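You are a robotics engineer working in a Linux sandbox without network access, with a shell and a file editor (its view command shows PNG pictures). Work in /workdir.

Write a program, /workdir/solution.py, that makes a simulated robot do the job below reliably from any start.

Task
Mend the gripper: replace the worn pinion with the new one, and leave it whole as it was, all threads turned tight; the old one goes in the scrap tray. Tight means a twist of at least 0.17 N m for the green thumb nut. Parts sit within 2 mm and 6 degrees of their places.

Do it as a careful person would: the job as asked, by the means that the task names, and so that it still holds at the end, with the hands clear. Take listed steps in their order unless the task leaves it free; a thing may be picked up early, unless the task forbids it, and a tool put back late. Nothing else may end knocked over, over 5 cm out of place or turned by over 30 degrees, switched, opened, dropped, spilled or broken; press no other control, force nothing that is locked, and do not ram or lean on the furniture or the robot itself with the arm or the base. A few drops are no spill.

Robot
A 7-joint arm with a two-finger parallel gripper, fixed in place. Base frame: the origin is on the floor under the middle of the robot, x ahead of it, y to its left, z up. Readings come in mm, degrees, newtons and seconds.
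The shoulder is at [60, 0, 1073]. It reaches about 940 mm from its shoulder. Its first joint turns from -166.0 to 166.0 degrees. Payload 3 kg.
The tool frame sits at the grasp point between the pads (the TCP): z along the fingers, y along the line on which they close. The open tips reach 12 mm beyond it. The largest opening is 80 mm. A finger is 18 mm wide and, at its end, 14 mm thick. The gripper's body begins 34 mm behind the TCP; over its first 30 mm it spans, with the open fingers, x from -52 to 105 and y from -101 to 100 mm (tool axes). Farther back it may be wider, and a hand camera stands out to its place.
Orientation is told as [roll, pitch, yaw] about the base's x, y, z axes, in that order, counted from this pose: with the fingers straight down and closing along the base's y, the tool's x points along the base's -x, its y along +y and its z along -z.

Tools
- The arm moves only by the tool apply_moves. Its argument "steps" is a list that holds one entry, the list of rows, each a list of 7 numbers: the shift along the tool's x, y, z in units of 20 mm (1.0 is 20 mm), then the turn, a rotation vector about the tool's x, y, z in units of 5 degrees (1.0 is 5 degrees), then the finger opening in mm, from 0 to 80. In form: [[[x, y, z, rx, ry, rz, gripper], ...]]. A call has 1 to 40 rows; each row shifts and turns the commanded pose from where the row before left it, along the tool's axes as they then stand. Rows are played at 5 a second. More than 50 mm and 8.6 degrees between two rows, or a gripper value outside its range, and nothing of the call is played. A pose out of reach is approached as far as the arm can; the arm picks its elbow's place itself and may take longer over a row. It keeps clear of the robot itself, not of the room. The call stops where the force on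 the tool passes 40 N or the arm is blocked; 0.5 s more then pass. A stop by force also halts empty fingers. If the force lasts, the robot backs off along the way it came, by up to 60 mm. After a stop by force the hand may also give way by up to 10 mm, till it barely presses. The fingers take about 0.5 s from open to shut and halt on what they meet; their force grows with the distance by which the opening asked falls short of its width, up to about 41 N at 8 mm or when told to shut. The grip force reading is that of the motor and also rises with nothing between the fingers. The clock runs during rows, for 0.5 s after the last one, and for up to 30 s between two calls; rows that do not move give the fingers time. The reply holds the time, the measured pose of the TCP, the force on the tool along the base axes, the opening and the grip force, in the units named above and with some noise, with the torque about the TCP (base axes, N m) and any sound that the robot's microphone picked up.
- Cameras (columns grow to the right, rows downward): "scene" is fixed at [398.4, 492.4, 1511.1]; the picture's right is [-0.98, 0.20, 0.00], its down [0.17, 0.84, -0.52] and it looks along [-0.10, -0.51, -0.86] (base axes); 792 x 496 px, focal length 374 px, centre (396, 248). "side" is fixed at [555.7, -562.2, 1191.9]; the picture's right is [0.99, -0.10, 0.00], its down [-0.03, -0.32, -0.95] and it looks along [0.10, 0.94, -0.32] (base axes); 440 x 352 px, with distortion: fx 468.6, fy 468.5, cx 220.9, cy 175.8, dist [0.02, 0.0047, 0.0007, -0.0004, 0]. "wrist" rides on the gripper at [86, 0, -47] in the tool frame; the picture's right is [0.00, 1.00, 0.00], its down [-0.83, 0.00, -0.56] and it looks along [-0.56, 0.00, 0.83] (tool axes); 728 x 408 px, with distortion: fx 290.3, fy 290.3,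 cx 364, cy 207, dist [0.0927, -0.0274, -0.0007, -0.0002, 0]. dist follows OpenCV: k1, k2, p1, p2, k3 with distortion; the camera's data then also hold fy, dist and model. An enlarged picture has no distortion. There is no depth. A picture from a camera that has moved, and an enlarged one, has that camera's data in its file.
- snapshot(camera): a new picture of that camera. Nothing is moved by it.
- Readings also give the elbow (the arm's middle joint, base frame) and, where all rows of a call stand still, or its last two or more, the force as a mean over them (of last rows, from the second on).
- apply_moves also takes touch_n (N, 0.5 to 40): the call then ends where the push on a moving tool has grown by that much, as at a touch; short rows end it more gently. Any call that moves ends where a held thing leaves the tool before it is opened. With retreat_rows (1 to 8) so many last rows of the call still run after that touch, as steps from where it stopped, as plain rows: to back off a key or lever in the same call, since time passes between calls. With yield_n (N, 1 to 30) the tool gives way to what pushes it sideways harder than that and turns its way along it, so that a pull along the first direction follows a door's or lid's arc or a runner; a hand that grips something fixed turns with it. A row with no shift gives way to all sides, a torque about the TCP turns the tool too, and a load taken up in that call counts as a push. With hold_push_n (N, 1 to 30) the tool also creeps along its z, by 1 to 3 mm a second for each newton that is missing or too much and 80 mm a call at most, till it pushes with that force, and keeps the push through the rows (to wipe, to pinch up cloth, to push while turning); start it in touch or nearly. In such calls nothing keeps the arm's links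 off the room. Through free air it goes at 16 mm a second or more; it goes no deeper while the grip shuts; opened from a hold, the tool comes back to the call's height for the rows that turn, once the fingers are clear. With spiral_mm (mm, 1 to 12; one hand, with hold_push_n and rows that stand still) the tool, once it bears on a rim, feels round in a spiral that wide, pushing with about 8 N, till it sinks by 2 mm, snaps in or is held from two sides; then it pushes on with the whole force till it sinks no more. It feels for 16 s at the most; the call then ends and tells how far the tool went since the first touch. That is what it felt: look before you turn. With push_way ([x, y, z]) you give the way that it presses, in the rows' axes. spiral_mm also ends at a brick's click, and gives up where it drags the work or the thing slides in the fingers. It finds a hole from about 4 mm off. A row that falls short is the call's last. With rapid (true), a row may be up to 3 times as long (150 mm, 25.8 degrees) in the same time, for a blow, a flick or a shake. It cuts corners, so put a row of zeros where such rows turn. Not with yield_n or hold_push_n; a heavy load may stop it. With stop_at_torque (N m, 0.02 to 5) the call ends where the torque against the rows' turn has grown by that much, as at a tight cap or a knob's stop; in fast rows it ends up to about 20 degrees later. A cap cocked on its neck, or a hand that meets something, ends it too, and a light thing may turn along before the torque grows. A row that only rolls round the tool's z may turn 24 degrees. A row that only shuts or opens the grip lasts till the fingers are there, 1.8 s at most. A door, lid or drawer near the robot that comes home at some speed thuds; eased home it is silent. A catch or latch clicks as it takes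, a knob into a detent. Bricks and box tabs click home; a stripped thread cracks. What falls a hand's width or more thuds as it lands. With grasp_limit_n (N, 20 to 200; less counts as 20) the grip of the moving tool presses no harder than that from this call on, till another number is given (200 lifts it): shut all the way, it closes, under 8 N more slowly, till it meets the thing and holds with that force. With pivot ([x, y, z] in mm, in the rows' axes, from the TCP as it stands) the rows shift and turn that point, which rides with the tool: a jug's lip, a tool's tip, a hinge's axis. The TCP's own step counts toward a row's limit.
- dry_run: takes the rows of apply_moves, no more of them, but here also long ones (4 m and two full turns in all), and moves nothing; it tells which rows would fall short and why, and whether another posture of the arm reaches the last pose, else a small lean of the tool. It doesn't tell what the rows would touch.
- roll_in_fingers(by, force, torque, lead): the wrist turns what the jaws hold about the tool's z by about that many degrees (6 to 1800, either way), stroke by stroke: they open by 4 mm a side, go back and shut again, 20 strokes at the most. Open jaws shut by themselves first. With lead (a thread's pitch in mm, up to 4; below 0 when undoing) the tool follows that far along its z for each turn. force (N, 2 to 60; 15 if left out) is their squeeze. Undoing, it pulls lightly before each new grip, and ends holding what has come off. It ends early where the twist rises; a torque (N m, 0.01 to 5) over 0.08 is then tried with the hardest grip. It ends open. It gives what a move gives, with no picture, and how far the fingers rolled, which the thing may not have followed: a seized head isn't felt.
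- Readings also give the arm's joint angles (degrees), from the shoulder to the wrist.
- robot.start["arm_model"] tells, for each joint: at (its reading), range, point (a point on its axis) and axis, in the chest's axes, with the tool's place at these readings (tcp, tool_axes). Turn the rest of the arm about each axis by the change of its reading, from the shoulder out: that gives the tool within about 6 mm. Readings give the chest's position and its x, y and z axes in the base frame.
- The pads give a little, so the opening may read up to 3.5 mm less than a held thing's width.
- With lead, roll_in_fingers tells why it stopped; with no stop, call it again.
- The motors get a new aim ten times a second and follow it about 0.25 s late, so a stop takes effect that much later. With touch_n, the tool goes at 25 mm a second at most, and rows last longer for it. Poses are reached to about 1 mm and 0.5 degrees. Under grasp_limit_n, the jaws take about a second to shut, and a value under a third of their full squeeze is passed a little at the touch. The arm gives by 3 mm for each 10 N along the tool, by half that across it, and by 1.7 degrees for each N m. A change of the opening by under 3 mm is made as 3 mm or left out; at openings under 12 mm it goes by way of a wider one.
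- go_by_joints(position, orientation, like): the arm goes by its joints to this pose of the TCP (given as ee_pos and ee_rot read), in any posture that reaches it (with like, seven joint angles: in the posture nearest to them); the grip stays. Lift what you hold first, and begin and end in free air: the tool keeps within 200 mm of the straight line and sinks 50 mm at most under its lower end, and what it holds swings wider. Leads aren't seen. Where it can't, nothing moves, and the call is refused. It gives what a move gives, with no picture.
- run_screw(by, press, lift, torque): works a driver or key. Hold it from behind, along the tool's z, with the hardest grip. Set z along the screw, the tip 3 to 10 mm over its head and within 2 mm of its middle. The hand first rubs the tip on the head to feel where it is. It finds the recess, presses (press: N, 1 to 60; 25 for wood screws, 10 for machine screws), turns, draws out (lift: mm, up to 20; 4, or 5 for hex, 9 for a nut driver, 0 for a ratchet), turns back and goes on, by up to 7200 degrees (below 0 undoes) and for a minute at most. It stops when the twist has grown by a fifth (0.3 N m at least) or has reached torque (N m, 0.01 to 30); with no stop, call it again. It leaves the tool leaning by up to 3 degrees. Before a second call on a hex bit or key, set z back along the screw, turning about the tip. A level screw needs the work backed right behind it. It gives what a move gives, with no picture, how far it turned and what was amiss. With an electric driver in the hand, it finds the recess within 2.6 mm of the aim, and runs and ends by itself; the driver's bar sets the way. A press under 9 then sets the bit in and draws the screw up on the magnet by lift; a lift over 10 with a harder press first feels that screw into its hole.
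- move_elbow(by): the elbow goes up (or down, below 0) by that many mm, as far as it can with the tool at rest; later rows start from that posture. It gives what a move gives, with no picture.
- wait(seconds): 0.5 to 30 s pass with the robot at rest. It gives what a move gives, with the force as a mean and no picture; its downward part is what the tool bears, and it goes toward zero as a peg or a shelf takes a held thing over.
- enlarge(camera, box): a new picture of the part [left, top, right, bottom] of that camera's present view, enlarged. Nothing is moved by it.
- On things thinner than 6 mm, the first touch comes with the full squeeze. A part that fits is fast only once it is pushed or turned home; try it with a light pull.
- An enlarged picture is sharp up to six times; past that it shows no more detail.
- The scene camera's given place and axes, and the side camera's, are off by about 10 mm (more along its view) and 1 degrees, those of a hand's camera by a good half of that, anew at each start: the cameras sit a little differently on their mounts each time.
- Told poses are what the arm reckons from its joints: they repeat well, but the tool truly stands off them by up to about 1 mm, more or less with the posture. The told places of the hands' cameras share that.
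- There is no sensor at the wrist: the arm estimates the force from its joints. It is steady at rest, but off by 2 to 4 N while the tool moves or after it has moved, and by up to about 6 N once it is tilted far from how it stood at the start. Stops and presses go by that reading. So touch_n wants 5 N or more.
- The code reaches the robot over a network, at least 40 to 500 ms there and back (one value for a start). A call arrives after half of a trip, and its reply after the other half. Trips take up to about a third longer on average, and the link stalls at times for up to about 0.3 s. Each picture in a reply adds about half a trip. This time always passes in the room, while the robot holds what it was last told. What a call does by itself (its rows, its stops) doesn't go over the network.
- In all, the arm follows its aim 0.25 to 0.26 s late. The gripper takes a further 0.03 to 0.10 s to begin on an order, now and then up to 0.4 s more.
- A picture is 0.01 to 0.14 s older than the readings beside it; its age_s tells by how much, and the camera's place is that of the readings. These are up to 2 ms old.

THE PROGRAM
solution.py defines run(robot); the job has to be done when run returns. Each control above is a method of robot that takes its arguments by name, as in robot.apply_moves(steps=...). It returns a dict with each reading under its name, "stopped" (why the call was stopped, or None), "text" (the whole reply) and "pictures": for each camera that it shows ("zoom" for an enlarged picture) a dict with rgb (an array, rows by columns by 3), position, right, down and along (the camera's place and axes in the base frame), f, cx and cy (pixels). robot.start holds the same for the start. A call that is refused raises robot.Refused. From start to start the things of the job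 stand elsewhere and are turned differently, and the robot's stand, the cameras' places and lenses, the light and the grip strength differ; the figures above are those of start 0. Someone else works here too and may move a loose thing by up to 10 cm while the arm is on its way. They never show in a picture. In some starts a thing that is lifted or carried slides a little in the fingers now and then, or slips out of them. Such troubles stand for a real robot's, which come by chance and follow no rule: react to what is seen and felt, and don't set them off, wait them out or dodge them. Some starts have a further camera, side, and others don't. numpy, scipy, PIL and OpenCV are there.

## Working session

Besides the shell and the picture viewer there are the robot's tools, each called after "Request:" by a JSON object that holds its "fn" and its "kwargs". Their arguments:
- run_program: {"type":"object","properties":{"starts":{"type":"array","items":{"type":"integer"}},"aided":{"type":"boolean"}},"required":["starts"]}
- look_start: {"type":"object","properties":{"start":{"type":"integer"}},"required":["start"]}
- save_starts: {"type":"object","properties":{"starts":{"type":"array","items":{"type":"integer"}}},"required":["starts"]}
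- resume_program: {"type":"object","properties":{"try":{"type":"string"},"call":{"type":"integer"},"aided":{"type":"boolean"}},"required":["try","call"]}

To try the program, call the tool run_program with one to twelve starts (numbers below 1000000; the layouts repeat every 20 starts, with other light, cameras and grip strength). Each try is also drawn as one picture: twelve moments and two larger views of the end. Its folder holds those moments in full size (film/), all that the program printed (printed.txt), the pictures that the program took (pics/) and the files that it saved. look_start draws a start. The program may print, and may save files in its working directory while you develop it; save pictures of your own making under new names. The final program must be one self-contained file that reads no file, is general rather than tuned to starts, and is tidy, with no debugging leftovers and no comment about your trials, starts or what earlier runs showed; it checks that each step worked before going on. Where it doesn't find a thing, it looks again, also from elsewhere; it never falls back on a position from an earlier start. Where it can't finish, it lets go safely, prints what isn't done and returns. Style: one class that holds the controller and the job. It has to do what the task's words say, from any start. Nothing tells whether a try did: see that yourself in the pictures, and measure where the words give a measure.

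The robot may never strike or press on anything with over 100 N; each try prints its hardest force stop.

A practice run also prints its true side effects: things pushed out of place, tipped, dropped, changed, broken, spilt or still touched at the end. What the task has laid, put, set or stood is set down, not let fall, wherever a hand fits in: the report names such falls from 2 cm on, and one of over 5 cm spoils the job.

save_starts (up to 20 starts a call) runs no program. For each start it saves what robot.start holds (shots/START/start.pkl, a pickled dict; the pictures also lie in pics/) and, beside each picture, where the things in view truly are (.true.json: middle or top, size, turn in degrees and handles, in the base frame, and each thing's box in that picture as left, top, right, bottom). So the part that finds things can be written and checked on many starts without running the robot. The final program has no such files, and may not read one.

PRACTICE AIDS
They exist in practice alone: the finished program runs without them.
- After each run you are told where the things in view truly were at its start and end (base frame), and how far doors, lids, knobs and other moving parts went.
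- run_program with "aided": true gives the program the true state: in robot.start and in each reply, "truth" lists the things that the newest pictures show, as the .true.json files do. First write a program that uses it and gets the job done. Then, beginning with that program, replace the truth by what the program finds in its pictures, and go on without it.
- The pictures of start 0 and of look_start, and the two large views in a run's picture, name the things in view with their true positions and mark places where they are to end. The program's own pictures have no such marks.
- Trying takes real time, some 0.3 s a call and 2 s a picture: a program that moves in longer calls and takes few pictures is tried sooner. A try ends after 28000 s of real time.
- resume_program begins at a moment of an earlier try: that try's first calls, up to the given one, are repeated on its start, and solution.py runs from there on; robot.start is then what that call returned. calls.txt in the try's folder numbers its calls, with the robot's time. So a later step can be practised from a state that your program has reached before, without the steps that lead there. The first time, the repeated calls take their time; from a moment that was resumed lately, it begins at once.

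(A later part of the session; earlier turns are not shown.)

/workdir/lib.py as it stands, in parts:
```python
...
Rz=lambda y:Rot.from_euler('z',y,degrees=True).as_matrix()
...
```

```bash
cd /workdir; cat e7.py; cat mont.py; cat short.py; ls runs; ls runs/010_start2 runs/010_start2/*
```

```text
def run(robot):
    a=Arm(robot); a.tr=robot.start['truth']; a.keep('s0',robot.start['pictures']['wrist'])
    T=robot.start['truth']
    get=lambda n:[t for t in T if t['name']==n][0]
    b=get('gripper bridge'); c=np.array(b['centre']); yaw=b['yaw']+90; u=Rz(yaw)@[1,0,0]; v=Rz(yaw)@[0,1,0]
    az=np.degrees(np.arctan2(c[1],c[0]-60))
    at=lambda p,z:np.r_[p[:2],z]
    p0=a.p.copy()
    a.go(at(p0,1130),tilt=(0,-12)); a.snap('s1')
    a.go(at(p0+[70,0,0],1130),tilt=(0,-12)); a.snap('s2')
    a.go(at(c-u*190,1090),yaw); a.snap('over0')
    a.go(at(c-u*20,1090),yaw); a.snap('over1')
    for i,(dy,z,off,pitch) in enumerate([(0,980,10,0),(0,890,-10,0),(-90,900,0,0),(-90,890,-50,0),(90,900,0,0),(90,970,50,0),(160,900,-10,0)]):
        a.go(at(c+Rz(yaw+dy)@[off,0,0],z),yaw+dy); a.snap(f'cal{i}')
    a.go(at(c,850),yaw,g=0)
    a.go(at(c,836),step=1,touch_n=5); a.go(hold=2); a.zoom_at('touch',at(c,835),80)
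    a.go(at(c,900))
    p=get('pinion'); s=np.array(p['centre'])
    a.go(at(s+u*40,900),g=34); a.snap('pin0'); a.zoom_at('pin1',s,35)
    s=np.array(get('scrap')['top'])
    a.go(at(s,900)); a.snap('tray')
    n=c-u*48
    a.go(at(n,900),yaw); a.go(at(n,845));a.go(at(n,830),step=5); a.go(g=0); a.go(hold=2)
    def tw(d,n):
        for k in range(n):
            r=a.spin(a.yaw+d,post=2)
            print('TW',r['ee_rot'][2],r['moment'][2],[(t['yaw'],t['foot_top_z']) for t in r['truth'] if 'nut' in t['name']][:1],r.get('sound'))
    a.snap('grip')
    tw(3,8); tw(-3,20); tw(-10,3)
    a.go(g=34); a.snap('end'); a.tp(['nut'])
    a.go(at(n,900))
import sys,cv2,numpy as np
# usage: mont.py out cols width gamma files...
out,cols,w,gam=sys.argv[1],int(sys.argv[2]),int(sys.argv[3]),float(sys.argv[4])
ims=[]
for f in sys.argv[5:]:
    i=cv2.imread(f); i=cv2.resize(i,(w,int(i.shape[0]*w/i.shape[1])),interpolation=cv2.INTER_AREA if w<i.shape[1] else cv2.INTER_CUBIC)
    i=(255*(i/255.)**gam).astype(np.uint8)
    cv2.putText(i,f.split('/')[-1][:-4] if len(set(x.split('/')[1] for x in sys.argv[5:] if '/' in x))<2 else f.split('/')[1][4:]+' '+f.split('/')[-1][:-4],(4,14),0,0.45,(255,255,0),1); ims.append(i)
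h=max(i.shape[0] for i in ims)
ims=[np.pad(i,((0,h-i.shape[0]),(0,0),(0,0))) for i in ims]
while len(ims)%cols: ims.append(np.zeros_like(ims[0]))
cv2.imwrite(out,np.vstack([np.hstack(ims[r:r+cols]) for r in range(0,len(ims),cols)]))
import sys,re
for l in open(sys.argv[1]):
    l=l.rstrip()
    for a,b in (('ee_pos: ','p'),('ee_rot: ','r'),('contact_force: ','F'),('mean force: ','Fm'),('moment: ','M'),('grip_width: ','w'),('finger_force: ','g'),('joint angles: ','q'),("joints allow a turn about the tool's z of: ",'al'),(' | stopped None',''),(', ',' '),('; ',' '),('t: ','')): l=l.replace(a,b)
    if len(sys.argv)<3: l=re.sub(r'q\[[^\]]*\]|al\[[^\]]*\]','',l)
    print(l[:400])
002_start1
003_start1
004_start1
005_start1
006_start1
007_start1
008_start1
009_start1
009_start11
009_start4
010_start0
010_start13
010_start15
010_start16
010_start17
010_start19
010_start2
010_start3
010_start5
010_start6
010_start8
010_start9
runs/010_start2/cal0.pkl
runs/010_start2/cal0.png
runs/010_start2/cal1.pkl
runs/010_start2/cal1.png
runs/010_start2/cal2.pkl
runs/010_start2/cal2.png
runs/010_start2/cal3.pkl
runs/010_start2/cal3.png
runs/010_start2/cal4.pkl
runs/010_start2/cal4.png
runs/010_start2/cal5.pkl
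runs/010_start2/cal5.png
runs/010_start2/cal6.pkl
runs/010_start2/cal6.png
runs/010_start2/calls.txt
runs/010_start2/end.pkl
runs/010_start2/end.png
runs/010_start2/film.png
runs/010_start2/grip.pkl
runs/010_start2/grip.png
runs/010_start2/over0.pkl
runs/010_start2/over0.png
runs/010_start2/over1.pkl
runs/010_start2/over1.png
runs/010_start2/pin0.pkl
runs/010_start2/pin0.png
runs/010_start2/pin1.pkl
runs/010_start2/pin1.png
runs/010_start2/printed.txt
runs/010_start2/s0.pkl
runs/010_start2/s0.png
runs/010_start2/s1.pkl
runs/010_start2/s1.png
runs/010_start2/s2.pkl
runs/010_start2/s2.png
runs/010_start2/solution.py
runs/010_start2/touch.pkl
runs/010_start2/touch.png
runs/010_start2/tray.pkl
runs/010_start2/tray.png

runs/010_start2:
cal0.pkl
cal0.png
cal1.pkl
cal1.png
cal2.pkl
cal2.png
cal3.pkl
cal3.png
cal4.pkl
cal4.png
cal5.pkl
cal5.png
cal6.pkl
cal6.png
calls.txt
end.pkl
end.png
film
film.png
grip.pkl
grip.png
over0.pkl
over0.png
over1.pkl
over1.png
pics
pin0.pkl
pin0.png
pin1.pkl
pin1.png
printed.txt
s0.pkl
s0.png
s1.pkl
s1.png
s2.pkl
s2.png
solution.py
touch.pkl
touch.png
tray.pkl
tray.png

runs/010_start2/film:
00_0s.png
01_13s.png
02_18s.png
03_30s.png
04_41s.png
05_48s.png
06_59s.png
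07_65s.png
08_77s.png
09_90s.png
10_96s.png
11_107s.png

runs/010_start2/pics:
000_scene.json
000_scene.png
000_side.json
000_side.png
000_wrist.json
000_wrist.png
002_wrist.json
002_wrist.png
004_wrist.json
004_wrist.png
007_wrist.json
007_wrist.png
009_wrist.json
009_wrist.png
011_wrist.json
011_wrist.png
014_wrist.json
014_wrist.png
016_wrist.json
016_wrist.png
019_wrist.json
019_wrist.png
022_wrist.json
022_wrist.png
024_wrist.json
024_wrist.png
027_wrist.json
027_wrist.png
032_zoom.json
032_zoom.png
036_wrist.json
036_wrist.png
037_zoom.json
037_zoom.png
040_wrist.json
040_wrist.png
047_wrist.json
047_wrist.png
088_wrist.json
088_wrist.png
```

```bash
cd /workdir; python mont.py v/a.png 3 620 1.0 $(for s in 0 2 3 5 6 8; do echo runs/010_start$s/s0.png runs/010_start$s/s1.png runs/010_start$s/over0.png; done); python mont.py v/b.png 3 620 1.0 $(for s in 9 13 15 16 17 19; do echo runs/010_start$s/s0.png runs/010_start$s/s1.png runs/010_start$s/over1.png; done)
```

```text
(no output)
```

View /workdir/v/a.png

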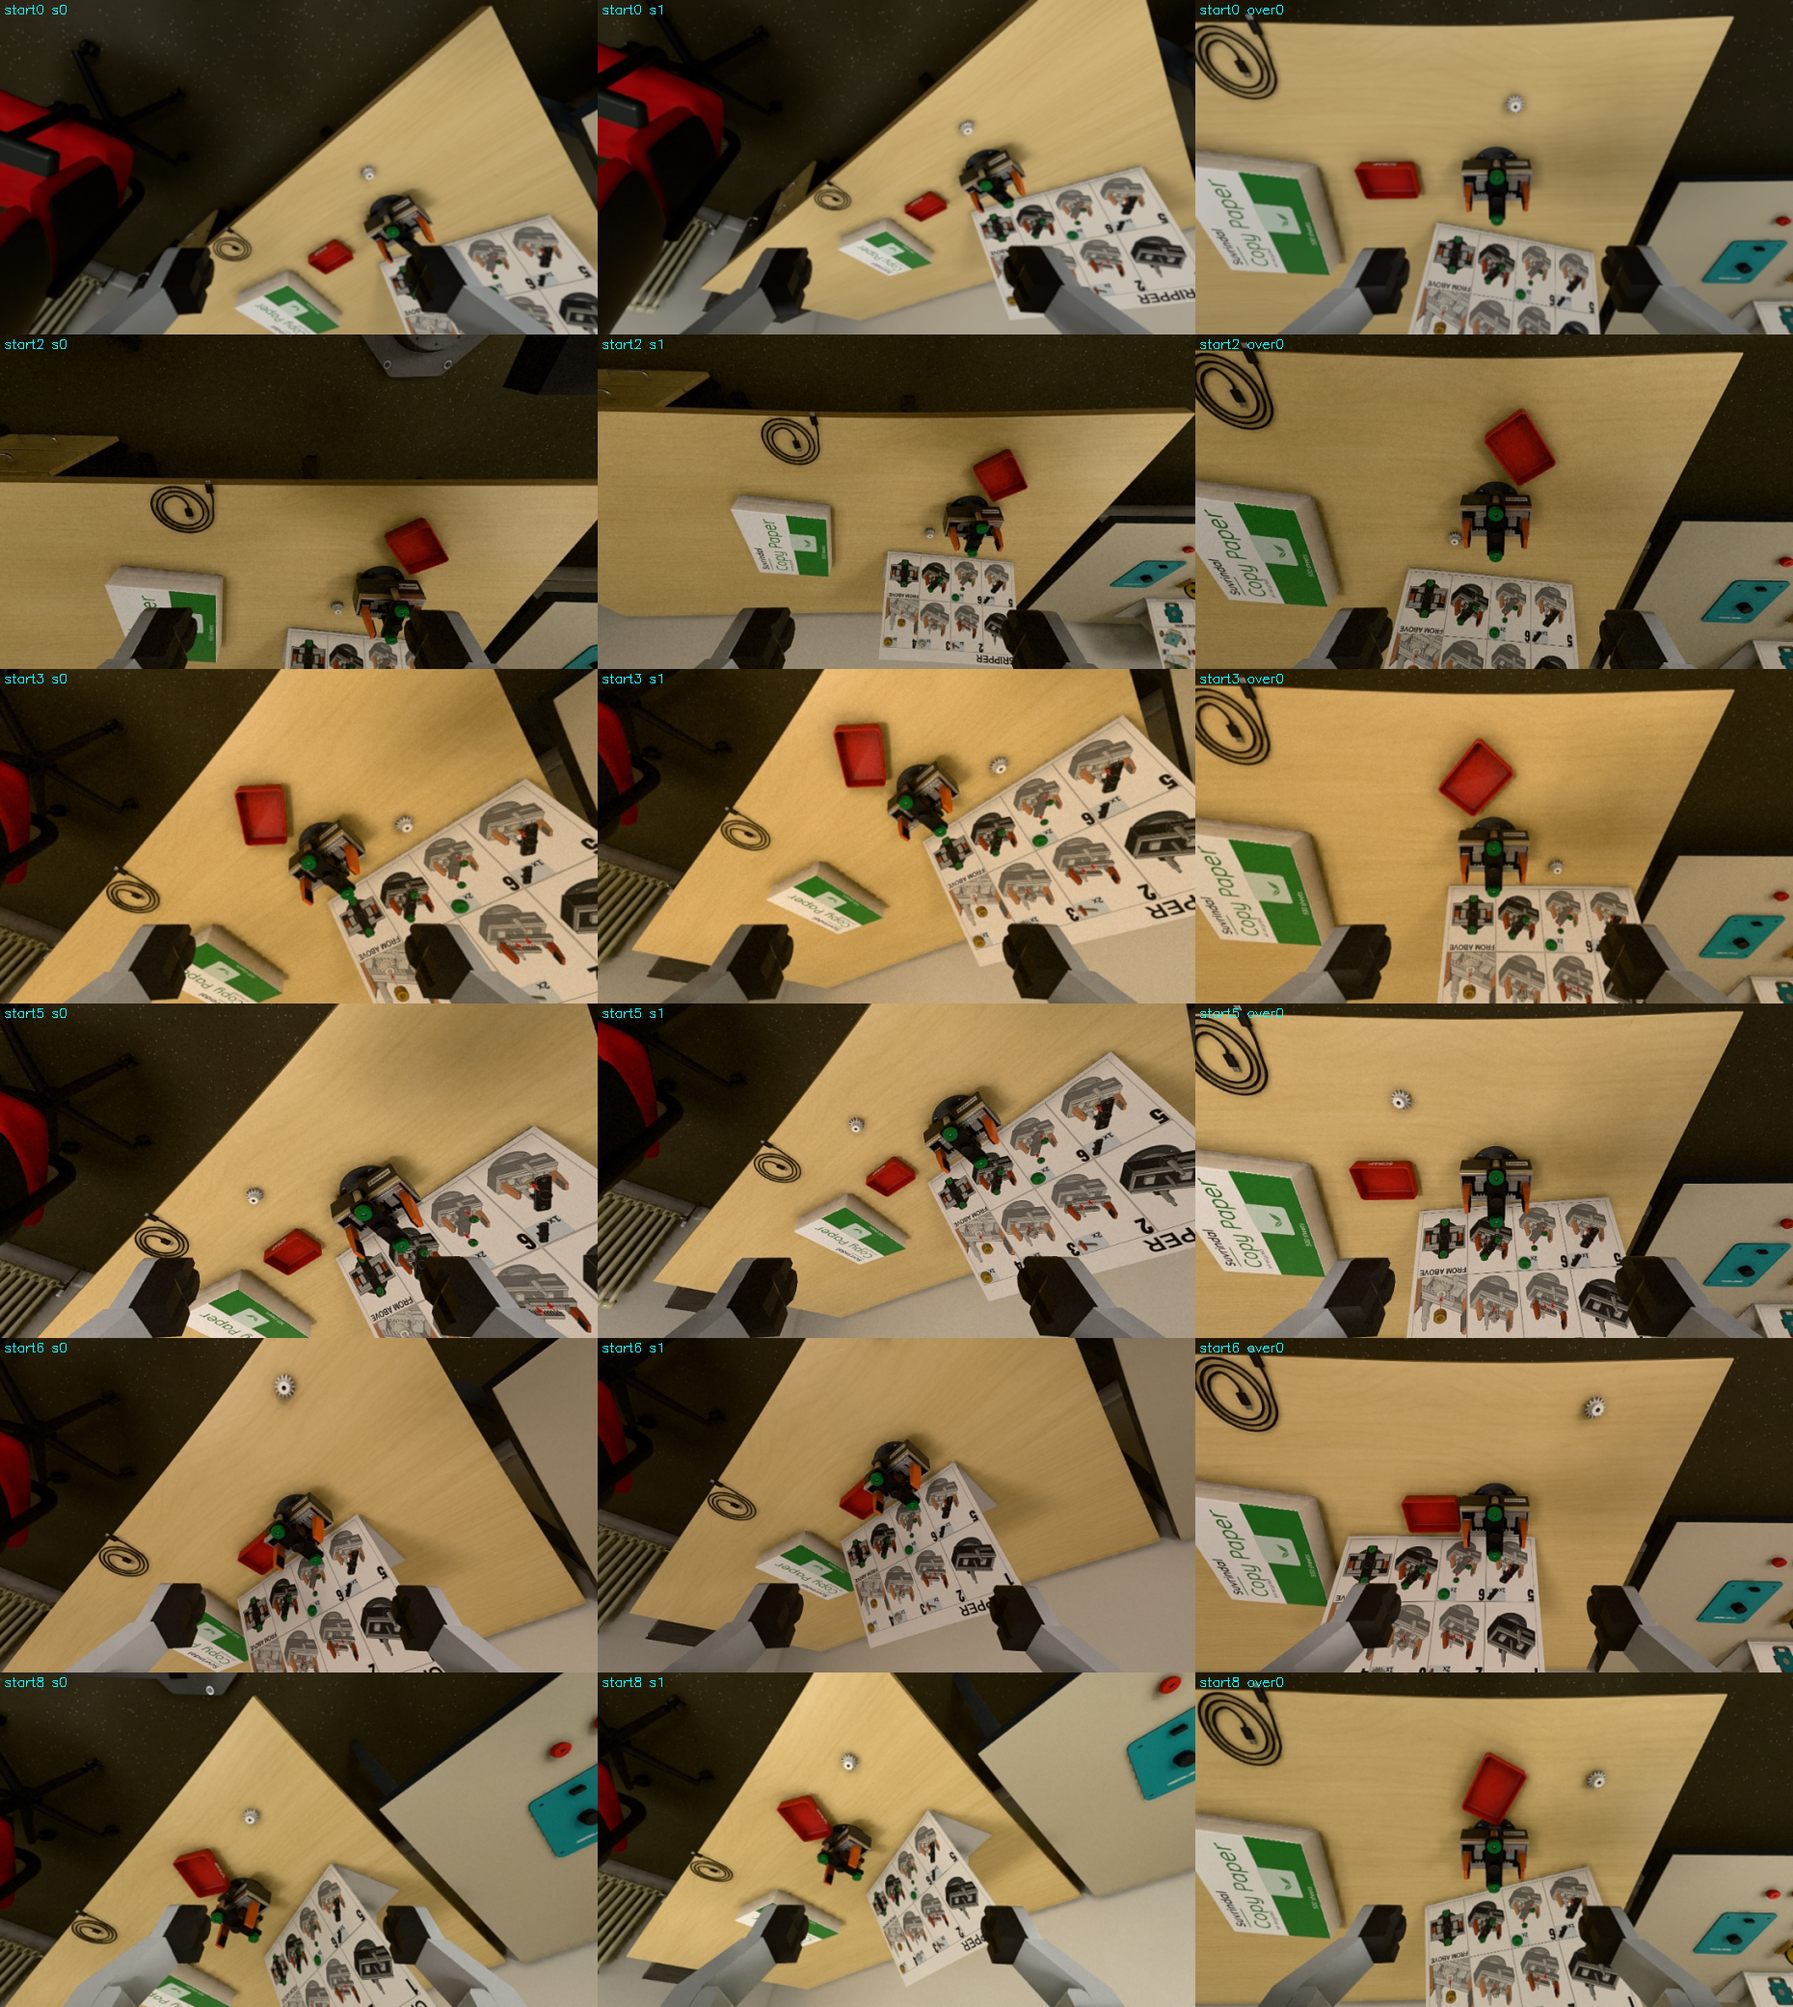

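View /workdir/v/b.png

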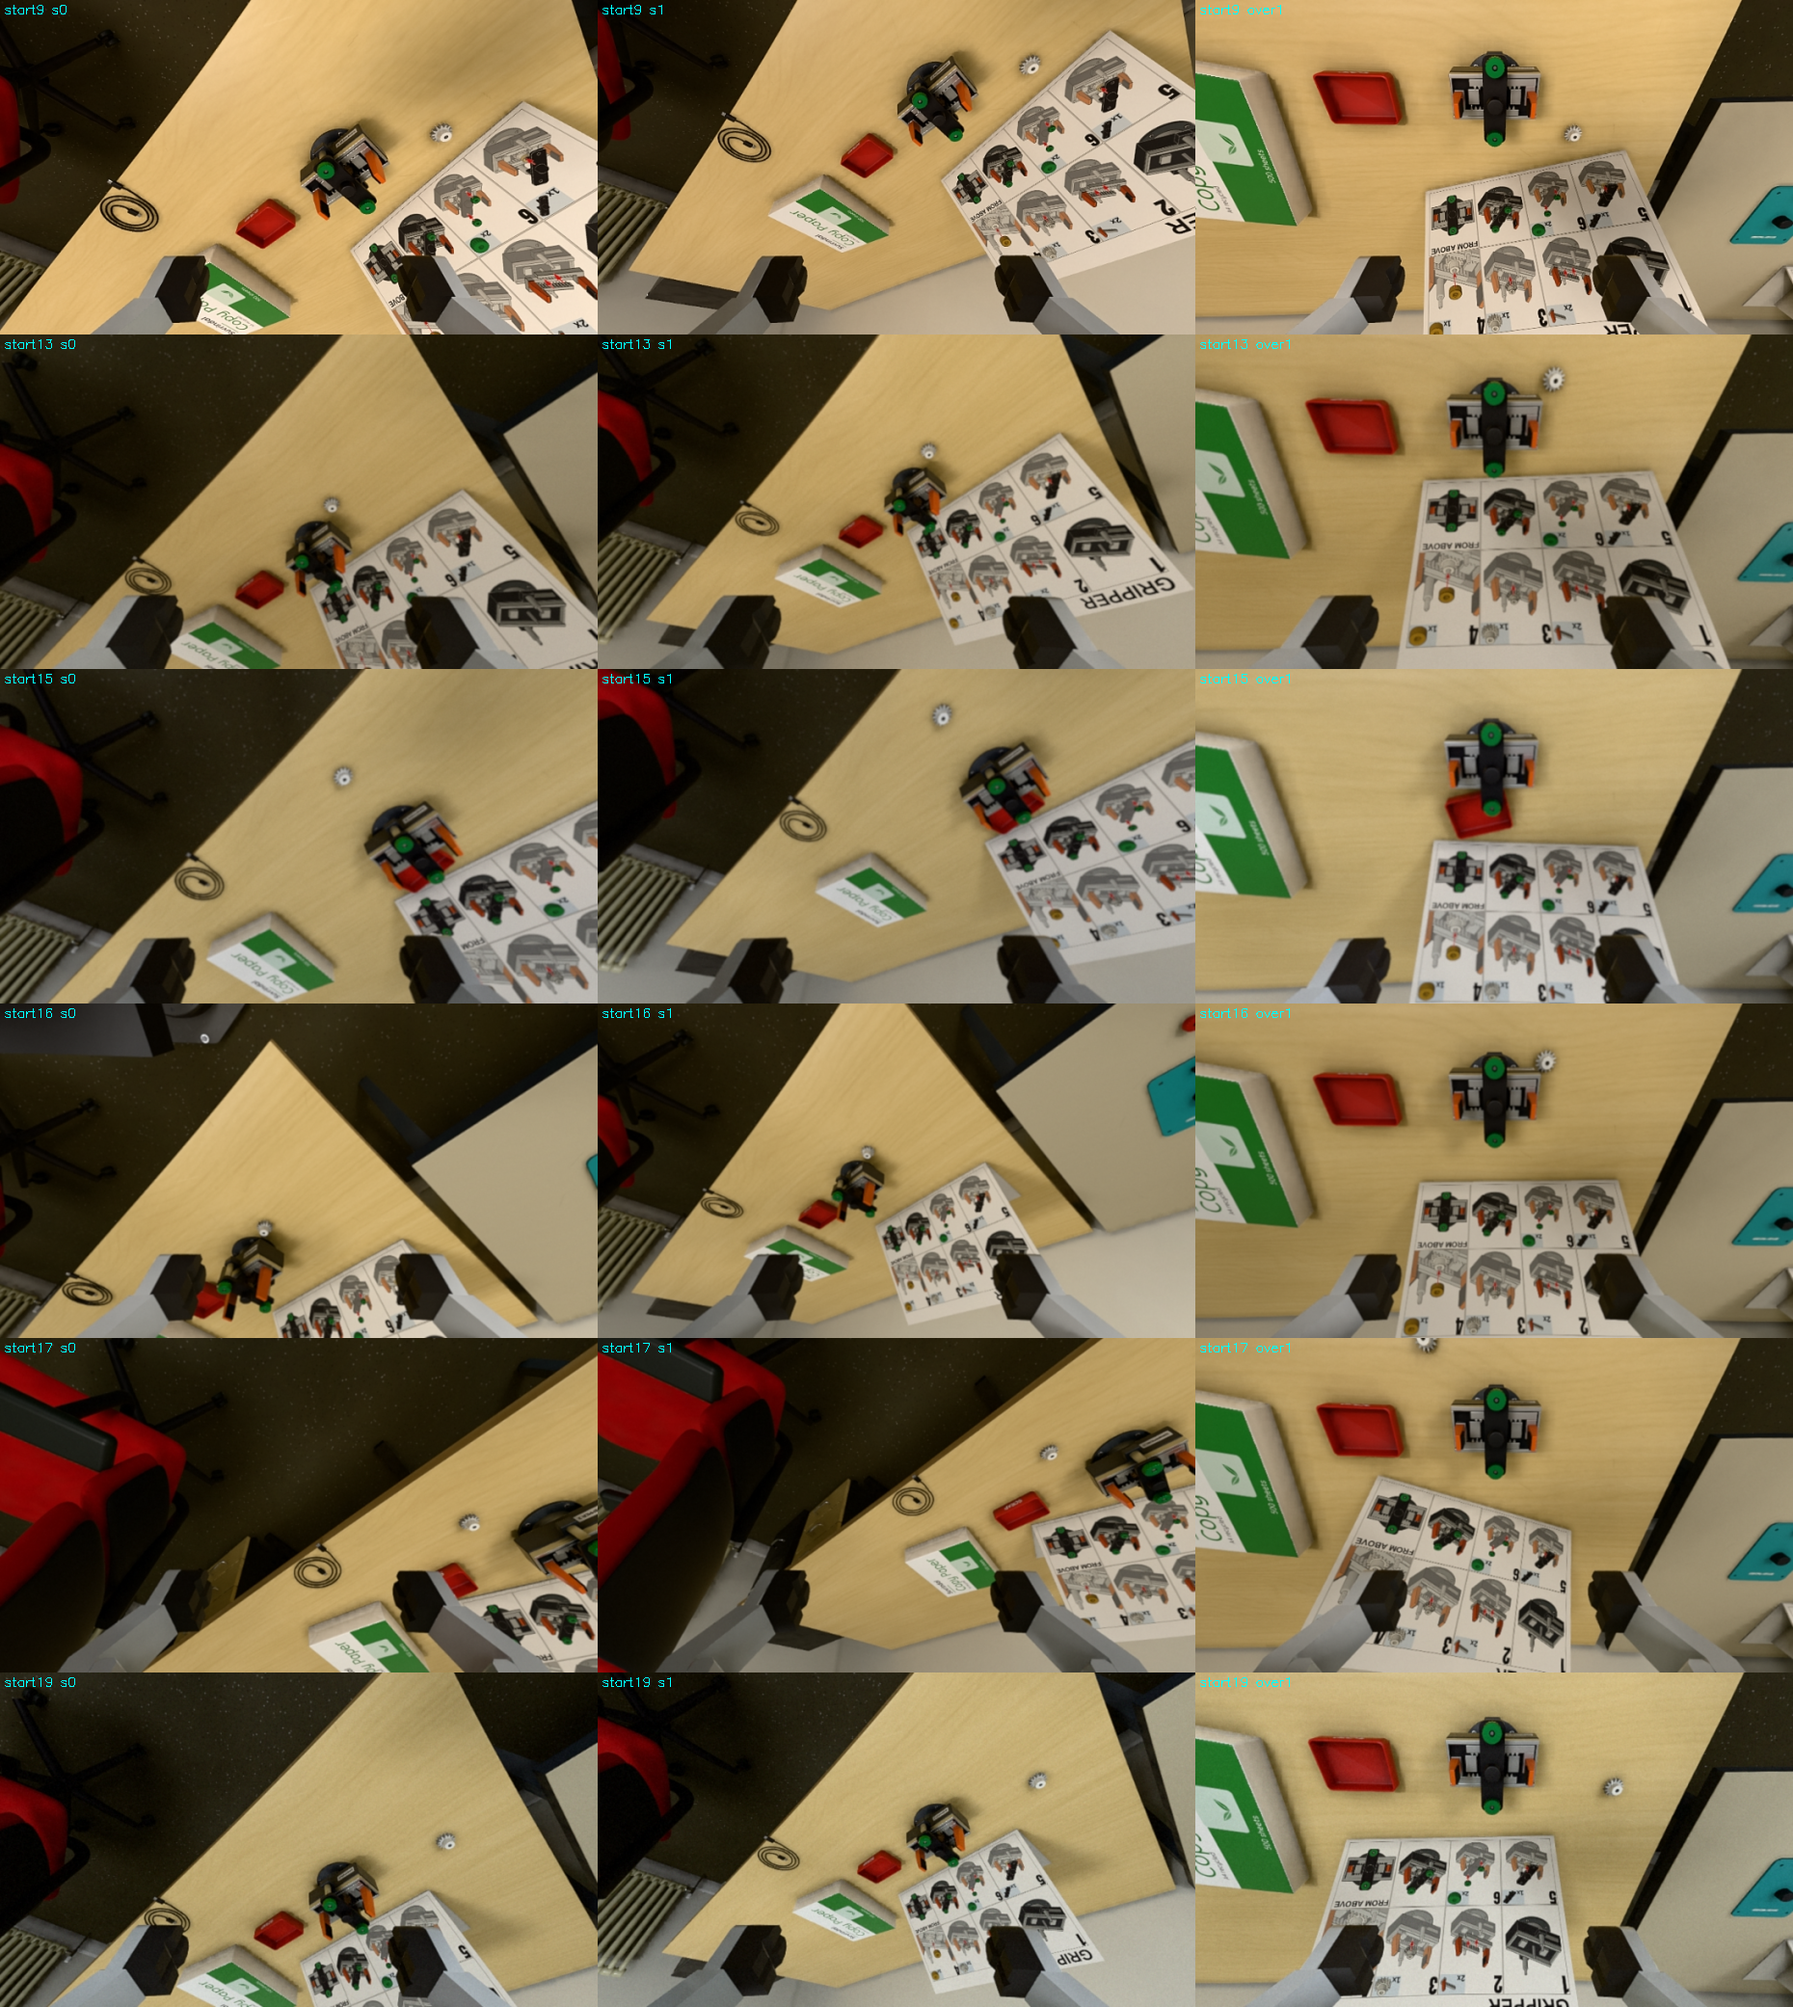

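```bash
cd /workdir; cat > lay.py <<'E'
import json,glob,numpy as np
from lib import *
for s in range(20):
    T={}
    for f in sorted(glob.glob(f'shots/{s}/**/*.true.json',recursive=True)):
        j=json.load(open(f)); j=j if isinstance(j,list) else j.get('things',j)
        for t in j: T.setdefault(t['name'],t)
    if s==0: print({k:{a:b for a,b in v.items() if a!='box'} for k,v in T.items()})
    b=T['gripper bridge']; c=np.array(b['centre']); yaw=b['yaw']+90; R=Rz(yaw)
    o=f"{s:2d} c{c[:2].round()} yaw{yaw:5.1f} r{np.hypot(c[0]-60,c[1]):4.0f}"
    for k,t in T.items():
        if any(w in k for w in('scrap','leaf','ream','USB')) or k=='pinion':
            p=np.array(t.get('centre',t.get('top'))); o+=f" {k[:5]}{(R.T@(p-c))[:2].round().astype(int)}y{t.get('yaw',0)-yaw:.0f}"+(f"r{np.hypot(p[0]-60,p[1]):.0f}" if k=='pinion' or 'scrap' in k else '')
    print(o)
E
python lay.py
```

```text
{'gripper jaw': {'name': 'gripper jaw', 'centre': [752.0, 327.0, 811.0], 'size': [94.0, 38.0, 66.0], 'yaw': -45.0, 'tilt': 0, 'foot_top_z': [778.0, 844.0]}, 'pinion': {'name': 'pinion', 'centre': [619.0, 256.0, 731.0], 'size': [31.0, 32.0, 22.0], 'yaw': 42.0, 'tilt': 0, 'foot_top_z': [720.0, 742.0]}, 'gripper bridge': {'name': 'gripper bridge', 'centre': [739.0, 329.0, 810.0], 'size': [32.0, 120.0, 39.0], 'yaw': -45.0, 'tilt': 0, 'foot_top_z': [790.0, 830.0]}, 'green thumb nut': {'name': 'green thumb nut', 'centre': [705.0, 295.0, 822.0], 'size': [24.0, 24.0, 13.0], 'yaw': -45.0, 'tilt': 0, 'foot_top_z': [816.0, 829.0]}, 'worn pinion': {'name': 'worn pinion', 'centre': [739.0, 329.0, 789.0], 'size': [31.0, 32.0, 22.0], 'yaw': -45.0, 'tilt': 0, 'foot_top_z': [778.0, 800.0]}, 'scrap': {'name': 'scrap', 'top': [909.0, 187.0, 724.0], 'size': [104.0, 74.0], 'yaw': -45.0}}
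 0 c[739. 329.] yaw 45.0 r 755 pinio[-136   33]y-3r615 scrap[  20 -221]y-90r869
 1 c[562. 223.] yaw 45.0 r 549 pinio[-115   63]y81r419 scrap[-123  -54]y50r463 scrap[-123  -54]y50r463 USB c[-248 -343]y-180
 2 c[ 555. -240.] yaw  0.0 r 550 pinio[ 92 -91]y-71r674 scrap[-120   42]y36r424 USB c[-249 -342]y180 USB c[-195 -400]y0
 3 c[562. 364.] yaw 45.0 r 620 pinio[ 70 138]y91r684 scrap[-129  -31]y-42r500 scrap[-129  -31]y-42r500
 4 c[633. 223.] yaw 45.0 r 615 pinio[  42 -118]y18r707 scrap[  20 -221]y-90r747
 5 c[598. 400.] yaw 45.0 r 670 pinio[-140 -157]y113r582 scrap[  19 -220]y-90r753
 6 c[562. 435.] yaw 45.0 r 664 pinio[-190  158]y7r486 scrap[  18 -129]y91r703
 7 c[527. 329.] yaw 45.0 r 571 pinio[-177  209]y-66r401 scrap[-141   39]y-142r426 scrap[-141   39]y-142r426
 8 c[597. 258.] yaw 45.0 r 596 pinio[-127  182]y-37r436 scrap[-110   -3]y-207r494
 9 c[562. 294.] yaw 45.0 r 582 pinio[ 87 146]y119r650 scrap[  20 -221]y-90r689 scrap[  20 -221]y-90r689
10 c[668. 329.] yaw 45.0 r 691 pinio[-85 120]y13r583 scrap[-94 -73]y-97r629
11 c[ 605. -240.] yaw  0.0 r 596 pinio[ -13 -124]y-17r645 scrap[  20 -220]y-90r729 USB c[-248 -342]y-180 USB c[-195 -400]y0
12 c[598. 400.] yaw 45.0 r 670 pinio[-49 115]y-128r615 scrap[-103  -20]y-83r572 scrap[-103  -20]y-83r572
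13 c[633. 364.] yaw 45.0 r 679 pinio[-50  87]y-208r615 scrap[  21 -220]y-90r776
14 c[633. 364.] yaw 45.0 r 679 pinio[-127   44]y112r545 scrap[  21 -220]y-90r776
15 c[562. 293.] yaw 45.0 r 581 pinio[-159   -8]y-37r432 scrap[103 -23]y104r687
16 c[562. 294.] yaw 45.0 r 582 pinio[-38  79]y-160r529 scrap[  20 -221]y-90r689
17 c[704. 364.] yaw 45.0 r 740 pinio[-107  -99]y-131r674 scrap[  20 -219]y-90r843 USB c[-248 -342]y-180
18 c[598. 329.] yaw 45.0 r 631 pinio[-18 176]y-138r596 scrap[-147   76]y-28r471 scrap[-147   76]y-28r471
19 c[633. 435.] yaw 45.0 r 719 pinio[ 58 212]y-136r779 scrap[  20 -221]y-90r799
```

```bash
cd /workdir; python short.py runs/010_start2/printed.txt q | head -30 | cut -c1-420; grep -h -o "stopped.*" runs/0*/printed.txt | sort | uniq -c | sort -rn | head -12 | cut -c1-500
```

```text
go 2 | 1.2 p[184.2 -423.3 1129.9] r[0.1 -11.7 0.0] F[0.0 0.7 1.7] M[-0.05 0.06 0.09] w80.0 g0.1 q[-69.1 -22.5 -8.0 134.2 9.2 65.8 -80.1] al[210.0 -190.0]
go 5 | 3.2 p[253.8 -423.3 1129.8] r[-0.1 -12.0 0.0] F[-0.9 -0.6 2.2] M[0.11 0.0 0.05] w80.0 g0.1 q[-65.0 -19.0 -3.9 131.6 11.0 63.3 -73.3] al[200.0 -140.0]
go 8 | 5.9 p[365.4 -239.4 1090.0] r[0.1 -0.1 -0.1] F[0.0 -1.1 2.1] M[0.06 0.07 0.13] w80.0 g0.1 q[-58.4 -30.7 18.3 144.6 10.3 65.1 -46.8] al[210.0 -230.0]
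go 11 | 8.3 p[536.2 -239.7 1090.9] r[0.1 0.1 0.0] F[-1.3 0.3 0.6] M[-0.01 -0.03 0.05] w80.0 g0.1 q[-55.3 -3.6 28.0 119.4 2.0 64.0 -28.2] al[150.0 -180.0]
go 14 | 10.5 p[564.8 -239.3 980.2] r[0.1 0.0 0.0] F[-0.3 0.9 2.5] M[-0.03 -0.05 0.1] w80.0 g0.1 q[-52.3 9.0 27.5 122.6 -5.3 49.6 -21.7] al[140.0 -220.0]
go 16 | 12.7 p[545.3 -239.9 890.3] r[0.1 -0.1 0.0] F[0.3 1.2 2.4] M[-0.05 -0.02 0.11] w80.0 g0.1 q[-54.8 16.6 28.1 128.9 -12.7 37.0 -17.5] al[140.0 -220.0]
go 19 | 16.4 p[555.2 -240.1 899.7] r[-0.2 0.1 -90.3] F[-0.2 0.6 0.5] M[-0.08 0.04 0.04] w80.0 g0.1 q[-42.1 15.4 16.2 126.9 -6.8 38.7 69.2] al[50.0 -310.0]
go 22 | 18.4 p[555.2 -190.3 889.7] r[-0.1 0.0 -90.1] F[-2.4 -0.8 1.2] M[0.13 -0.25 0.18] w80.0 g0.0 q[-38.5 13.9 17.2 131.2 -7.1 35.9 74.1] al[50.0 -320.0]
go 27 | 24.4 p[555.5 -239.9 901.4] r[-0.1 0.1 90.1] F[-0.4 2.3 1.5] M[-0.15 0.09 0.13] w80.0 g0.0 q[-67.9 19.7 42.1 126.5 -20.5 40.4 -101.7] al[230.0 -130.0]
go 30 | 26.4 p[554.9 -189.5 970.6] r[-0.2 0.3 89.8] F[-1.2 0.5 0.8] M[-0.01 -0.01 0.14] w80.0 g0.2 q[-69.9 6.5 49.4 129.2 -7.2 46.5 -105.6] al[220.0 -130.0]
go 33 | 29.8 p[564.7 -242.9 901.2] r[-0.1 0.0 160.3] F[-0.5 0.2 3.5] M[-0.06 0.13 0.11] w80.0 g0.0 q[-75.7 25.0 50.7 123.8 -28.3 43.4 -166.7] al[300.0 -60.0]
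go 37 | 35.4 p[554.6 -239.7 850.7] r[0.2 0.1 -0.1] F[0.0 1.1 2.2] M[-0.01 0.06 0.06] w0.0 g18.6 q[-44.9 21.8 18.4 127.0 -12.3 32.9 -17.3] al[180.0 -220.0]
go 41 | 38.8 p[555.2 -239.8 841.7] r[0.2 0.1 0.2] F[-1.3 1.5 4.4] M[-0.1 0.04 0.19] w0.0 g18.3 q[-44.5 23.1 17.9 126.9 -13.0 31.9 -17.0] al[180.0 -220.0] stopped in row 12: the force on the tool changed by as much as was asked the commanded pose now lies on the row's line as far along as the tool got
go 45 | 40.3 p[555.1 -239.7 841.8] r[-0.2 -0.3 0.2] F[-0.3 1.1 3.2] Fm[-0.25 1.12 3.26] M[-0.07 0.07 0.15] w0.0 g18.7 q[-44.4 22.9 17.8 127.2 -13.3 31.2 -16.7] al[180.0 -220.0]
go 51 | 42.2 p[554.4 -239.7 900.1] r[-0.2 -0.3 0.2] F[1.1 1.2 1.0] M[-0.12 0.18 0.11] w0.0 g18.5 q[-46.0 15.4 20.0 127.5 -8.5 38.0 -20.1] al[150.0 -220.0]
go 52 | 44.0 p[686.7 -331.0 900.1] r[0.0 -0.1 0.2] F[-0.6 1.4 1.3] M[-0.19 -0.01 0.02] w34.0 g0.1 q[-40.5 39.9 15.8 87.4 -12.3 54.4 -21.2] al[160.0 -210.0]
go 58 | 47.8 p[434.6 -197.5 899.2] r[-0.3 -0.4 0.2] F[-1.9 0.1 1.9] M[-0.08 -0.06 0.04] w34.0 g0.1 q[-46.4 -3.1 18.9 152.1 1.9 30.4 -29.4] al[150.0 -180.0]
go 62 | 49.9 p[506.5 -239.8 899.6] r[-0.2 -0.1 -0.3] F[-1.3 0.3 2.4] M[-0.12 -0.09 0.05] w34.0 g0.1 q[-45.9 9.2 17.4 136.1 -4.9 35.1 -24.4] al[140.0 -220.0]
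go 63 | 51.2 p[507.4 -239.6 844.6] r[-0.2 -0.2 -0.3] F[-0.2 1.3 3.1] M[-0.1 0.09 0.2] w34.0 g0.0 q[-47.7 17.2 18.3 136.0 -11.6 27.9 -19.5] al[150.0 -220.0]
go 64 | 52.7 p[506.8 -240.0 829.5] r[-0.2 -0.2 -0.3] F[0.1 -0.3 3.2] M[0.0 0.04 0.19] w34.0 g0.1 q[-46.9 19.4 17.2 135.8 -13.1 25.9 -18.6] al[190.0 -220.0]
go 65 | 54.0 p[506.9 -239.7 829.2] r[-0.2 -0.2 -0.3] F[-0.2 0.3 3.1] Fm[-0.15 -0.03 3.1] M[0.05 0.0 0.22] w23.0 g34.8 q[-46.9 19.4 17.2 135.8 -13.1 25.9 -18.5] al[190.0 -220.0]
go 68 | 55.5 p[506.9 -239.7 829.2] r[-0.2 -0.2 -0.3] F[-0.1 0.8 3.0] Fm[-0.12 0.48 3.06] M[0.03 0.03 0.23] w23.0 g34.7 q[-46.9 19.4 17.2 135.8 -13.1 25.9 -18.5] al[190.0 -220.0]
spin 73 | 57.7 p[506.9 -239.7 829.2] r[-0.2 -0.2 2.6] F[0.1 -0.2 3.0] Fm[-0.01 -0.05 2.95] M[-0.01 0.02 0.2] w23.0 g34.5 q[-47.4 19.5 17.7 135.8 -13.5 25.9 -21.2] al[190.0 -220.0]
TW 2.6 0.2 [(-87.0 [816.0 829.0])] None
spin 75 | 59.4 p[506.9 -239.7 829.2] r[-0.2 -0.2 5.8] F[0.2 0.0 1.8] Fm[0.39 -0.01 2.05] M[-0.04 0.01 0.22] w23.0 g35.0 q[-48.0 19.5 18.2 135.7 -13.8 26.0 -24.1] al[190.0 -220.0]
TW 5.8 0.22 [(-84.0 [816.0 829.0])] None
spin 78 | 60.9 p[506.9 -239.7 829.3] r[-0.2 -0.2 8.9] F[0.7 -0.8 3.2] Fm[0.65 -0.69 3.26] M[0.1 0.02 0.17] w23.0 g34.7 q[-48.6 19.6 18.7 135.7 -14.2 26.0 -27.0] al[200.0 -210.0]
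TW 8.9 0.17 [(-81.0 [816.0 829.0])] None
spin 80 | 62.4 p[506.9 -239.7 829.3] r[-0.2 -0.2 11.7] F[1.6 -0.1 2.7] Fm[1.63 -0.13 2.83] M[0.05 0.19 0.22] w23.0 g35.2 q[-49.1 19.7 19.2 135.7 -14.5 26.1 -29.5] al[200.0 -210.0]
TW 11.7 0.22 [(-78.0 [816.0 829.0])] None
     47 stopped None
      7 stopped'] and not ('touch_n' in kw or 'stop_at_torque' in kw)): raise RuntimeError('stopped')
      7 stopped in row 12: the force on the tool changed by as much as was asked; the commanded pose now lies on the row's line, as far along as the tool got
      7 stopped
      6 stopped in row 6: the force on the tool changed by as much as was asked; the commanded pose now lies on the row's line, as far along as the tool got
      4 stopped in row 4: the force on the tool passed its limit at 40 N (the readings are from after the stop); the commanded pose is now the measured one
      3 stopped=None
      3 stopped in row 4: the force on the tool changed by as much as was asked; the commanded pose now lies on the row's line, as far along as the tool got
      3 stopped in row 11: the force on the tool changed by as much as was asked; the commanded pose now lies on the row's line, as far along as the tool got
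      2 stopped in row 13: the force on the tool changed by as much as was asked; the commanded pose now lies on the row's line, as far along as the tool got
      1 stopped: it has come off its thread and is still held | stopped it has come off its thread and is still held
      1 stopped', 'text', 't', 'ee_pos', 'ee_rot', 'contact_force', 'moment', 'grip_width', 'finger_force', 'joint angles', 'elbow', 'chest position', 'chest axes', 'fingers rolled', 'strokes', 'truth', 'pictures']
```

```bash
cd /workdir; python short.py runs/009_start4/printed.txt | grep -v "^spin" | tail -62 | cut -c1-260
```

```text
go 119 | 90.9 p[599.2 188.8 888.7] r[0.0 -0.2 134.8] F[-1.1 0.7 -1.3] M[-0.15 -0.15 -0.14] w23.2 g25.0  
go 121 | 92.3 p[541.2 344.0 889.6] r[0.0 -0.1 134.8] F[-0.4 -0.4 -0.6] M[0.03 -0.09 0.09] w23.2 g25.8  
go 124 | 93.7 p[541.4 344.4 741.5] r[0.0 -0.1 135.0] F[-1.3 2.5 -0.6] M[-0.15 -0.1 0.0] w23.2 g25.4  
go 126 | 95.0 p[541.7 343.6 739.4] r[0.2 0.2 135.2] F[-0.7 3.8 0.0] M[-0.41 -0.12 -0.01] w23.2 g25.6   stopped in row 3: the force on the tool changed by as much as was asked the commanded pose now lies on the row's line as far along as the tool got
go 127 | 95.8 p[541.8 343.8 739.9] r[0.0 -0.1 135.1] F[-1.6 3.6 -0.3] M[-0.35 -0.18 0.07] w38.2 g0.1  
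   TRUTH gripper jaw [643.0 224.0 811.0] y-45.0 t0 [778.0 844.0]  gripper jaw [623.0 221.0 811.0] y135.0 t0 [778.0 844.0]  pinion [746.0 169.0 731.0] y63.0 t0 [720.0 742.0]  gripper bridge [633.0 223.0 810.0] y-45.0 t0 [790.0 830.0]  green thumb nut [542.0 344
go 130 | 97.3 p[540.2 341.7 889.8] r[-0.2 -0.3 134.7] F[-0.9 1.7 -2.7] M[-0.19 -0.12 0.0] w38.2 g0.0  
go 133 | 102.7 p[666.3 255.8 880.4] r[0.1 0.6 -64.1] F[-0.4 0.8 -2.0] M[-0.17 0.12 -0.12] w34.0 g0.0  
go 135 | 104.1 p[666.0 255.6 830.0] r[0.2 0.2 -74.0] F[-1.7 0.8 1.2] M[-0.09 -0.15 -0.07] w34.0 g0.1  
go 145 | 111.5 p[666.9 256.0 830.9] r[0.1 0.3 -74.1] F[-1.7 0.9 -0.6] M[-0.02 -0.09 -0.06] w32.9 g0.1  
go 152 | 119.2 p[666.5 255.6 831.6] r[0.2 0.4 -74.0] F[-0.2 1.1 -1.6] M[-0.14 0.05 -0.18] w32.7 g0.1  
go 160 | 127.1 p[666.4 255.9 833.1] r[0.2 0.3 -74.0] F[-1.1 1.4 -1.2] M[-0.06 -0.16 -0.07] w32.7 g0.1  
go 167 | 134.9 p[665.9 256.1 832.5] r[0.0 0.4 -74.1] F[-0.6 1.1 -2.3] M[-0.16 0.01 0.02] w32.7 g0.1  
go 174 | 142.8 p[666.3 255.8 833.5] r[-0.1 0.2 -73.9] F[-1.7 1.7 -1.2] M[-0.12 -0.22 -0.14] w33.1 g0.1  
go 180 | 151.0 p[666.9 255.8 834.2] r[0.2 0.3 -74.0] F[-0.7 1.6 -3.5] M[-0.14 -0.1 0.11] w33.1 g0.1  
go 187 | 158.9 p[666.4 255.4 834.7] r[0.3 0.3 -73.9] F[-1.5 1.7 -0.9] M[-0.01 -0.02 -0.19] w32.7 g0.0  
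go 193 | 164.0 p[666.6 256.4 838.2] r[-0.3 0.2 -153.9] F[1.2 2.3 -2.4] Fm[1.4 2.28 -2.33] M[-0.12 -0.21 -0.1] w22.6 g24.0  
go 195 | 165.4 p[666.3 255.0 850.3] r[-0.3 0.2 -154.1] F[-1.6 1.5 -3.0] M[-0.25 -0.2 -0.06] w22.6 g23.8  
go 196 | 166.2 p[666.2 255.4 869.5] r[-0.3 0.2 -154.1] F[-1.9 0.9 -2.6] M[-0.11 -0.06 -0.06] w22.6 g24.1  
go 200 | 168.4 p[666.3 255.3 889.8] r[-0.2 -0.2 135.0] F[-0.6 0.2 -2.3] M[0.04 -0.02 -0.09] w22.6 g24.4  
go 203 | 169.8 p[572.6 374.1 890.3] r[-0.2 -0.2 134.5] F[0.1 -1.6 -0.8] M[0.2 -0.09 -0.06] w22.6 g24.2  
go 205 | 171.2 p[572.8 375.1 742.9] r[-0.3 -0.2 134.5] F[-1.6 1.1 -1.7] M[-0.1 -0.2 -0.15] w22.6 g23.8  
go 208 | 173.1 p[572.5 374.7 734.5] r[-0.2 -0.2 134.5] F[-0.7 1.4 0.0] M[-0.19 -0.01 -0.01] w22.6 g23.8   stopped in row 6: the force on the tool changed by as much as was asked the commanded pose now lies on the row's line as far along as the tool got
go 209 | 173.9 p[572.4 374.7 734.5] r[-0.2 -0.2 134.5] F[-0.2 1.4 -0.9] M[-0.17 -0.01 -0.01] w37.6 g0.0  
   TRUTH gripper jaw [643.0 224.0 811.0] y-45.0 t0 [778.0 844.0]  gripper jaw [623.0 222.0 811.0] y135.0 t0 [778.0 844.0]  pinion [746.0 169.0 731.0] y63.0 t0 [720.0 742.0]  gripper bridge [633.0 223.0 810.0] y-45.0 t0 [790.0 830.0]  green thumb nut [540.0 343
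go 211 | 175.4 p[573.7 374.9 890.2] r[0.0 0.0 134.5] F[-0.9 1.4 -2.9] M[-0.01 -0.01 -0.18] w37.6 g0.0  
go 213 | 178.2 p[634.0 223.0 879.4] r[0.1 -0.2 45.1] F[-1.8 1.2 -1.1] M[-0.13 -0.14 -0.02] w33.6 g0.0  
go 216 | 179.8 p[634.2 223.3 830.0] r[0.0 -0.2 45.3] F[0.2 1.4 -1.3] M[-0.08 -0.09 -0.05] w33.6 g0.1  
go 217 | 180.8 p[634.1 223.3 829.8] r[0.0 -0.2 45.3] F[0.5 1.2 -1.5] Fm[0.37 1.47 -1.63] M[-0.07 -0.04 -0.04] w20.5 g44.3  
go 219 | 182.9 p[633.9 222.6 854.1] r[0.0 -0.2 45.3] F[-0.3 1.3 -3.8] M[-0.17 0.0 -0.14] w20.5 g44.4  
go 222 | 183.9 p[633.8 222.9 889.9] r[0.1 -0.2 45.3] F[-1.8 2.0 -2.2] M[-0.22 -0.28 -0.02] w20.5 g43.9  
   TRUTH gripper jaw [643.0 224.0 811.0] y-45.0 t0 [778.0 844.0]  gripper jaw [623.0 222.0 811.0] y135.0 t0 [778.0 844.0]  pinion [746.0 169.0 731.0] y63.0 t0 [720.0 742.0]  brass collar [633.0 223.0 804.0] y-25.0 t0 [800.0 809.0]  gripper bridge [633.0 222.0 
go 224 | 184.8 p[633.7 223.2 890.2] r[0.0 -0.2 45.3] F[-2.0 2.3 -2.1] Fm[-2.01 2.13 -2.06] M[-0.24 -0.33 0.0] w20.5 g44.2  
go 227 | 187.6 p[460.3 289.1 890.2] r[0.1 -0.4 135.0] F[1.4 1.2 -1.6] M[-0.05 0.21 -0.04] w20.5 g43.8  
go 229 | 188.8 p[459.9 290.4 768.6] r[0.0 0.2 135.0] F[-1.7 1.0 -1.7] M[-0.14 -0.1 -0.04] w20.5 g44.5  
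go 231 | 190.8 p[459.9 290.3 759.4] r[0.0 0.1 135.0] F[0.0 0.2 -0.6] M[0.03 -0.02 -0.09] w20.5 g43.8   stopped in row 6: the force on the tool changed by as much as was asked the commanded pose now lies on the row's line as far along as the tool got
go 231 | 191.6 p[459.9 290.3 759.4] r[0.0 0.1 135.0] F[-0.1 0.4 -1.6] M[0.03 -0.1 -0.1] w37.4 g0.1  
   TRUTH gripper jaw [643.0 224.0 811.0] y-45.0 t0 [778.0 844.0]  gripper jaw [623.0 222.0 811.0] y135.0 t0 [778.0 844.0]  pinion [746.0 169.0 731.0] y63.0 t0 [720.0 742.0]  gripper bridge [461.0 289.0 740.0] y45.0 t0 [720.0 759.0]  green thumb nut [540.0 343.
go 234 | 192.9 p[459.6 289.4 889.4] r[-0.1 0.1 135.0] F[-1.5 0.7 -2.3] M[0.07 -0.1 -0.25] w37.4 g0.0  
go 236 | 195.9 p[633.9 222.2 879.5] r[0.2 0.1 44.9] F[-2.2 1.3 -0.8] M[-0.22 -0.16 0.02] w33.4 g0.1  
go 240 | 199.0 p[634.0 222.4 859.7] r[0.2 -0.3 135.4] F[-1.4 -0.4 0.2] M[0.14 -0.17 -0.11] w33.4 g0.1  
go 243 | 200.5 p[633.8 223.2 812.7] r[0.1 -0.3 135.2] F[-1.4 -0.7 -2.1] M[0.24 -0.19 -0.03] w33.4 g0.1  
go 244 | 201.5 p[633.2 222.5 812.6] r[0.2 -0.3 135.2] F[-1.0 -0.6 -2.5] Fm[-1.12 -0.59 -2.52] M[0.22 -0.2 -0.07] w18.6 g43.8  
go 246 | 203.5 p[633.3 222.9 833.1] r[0.2 -0.3 135.2] F[-0.3 -0.3 -4.1] M[0.03 -0.01 -0.18] w18.6 g44.4  
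go 249 | 204.8 p[633.6 222.7 889.9] r[0.0 -0.1 135.2] F[-0.3 1.8 -1.7] M[-0.11 -0.02 -0.13] w18.6 g43.9  
go 252 | 206.2 p[512.4 314.3 889.9] r[0.0 -0.1 135.2] F[-0.6 0.5 -1.0] M[0.02 -0.09 -0.15] w18.6 g44.6  
go 254 | 207.8 p[509.2 321.7 760.2] r[-0.3 1.1 135.9] F[-1.6 3.2 -0.2] M[-0.27 -0.09 -0.06] w18.6 g44.3   stops so far: 1 the hardest at 40 N stopped in row 4: the force on the tool passed its limit at 40 N (the readings are from after the stop) the commanded 
Traceback (most recent call last):
  File "solution.py" line 102 in run
    lay('co',733)
    ~~~^^^^^^^^^^
  File "solution.py" line 74 in lay
    a.go(at(a.p,890)) a.go(at(s,890),yw) a.go(at(s,z+8)) a.go(at(s,z-4),step=2,touch_n=5)
                                           ~~~~^^^^^^^^^^^
  File "solution.py" line 35 in go
    if 'out of reach' in r['text'] or (r['stopped'] and not ('touch_n' in kw or 'stop_at_torque' in kw)): raise RuntimeError('stopped')
                                                                                                          ^^^^^^^^^^^^^^^^^^^^^^^^^^^^^
RuntimeError: stopped
```

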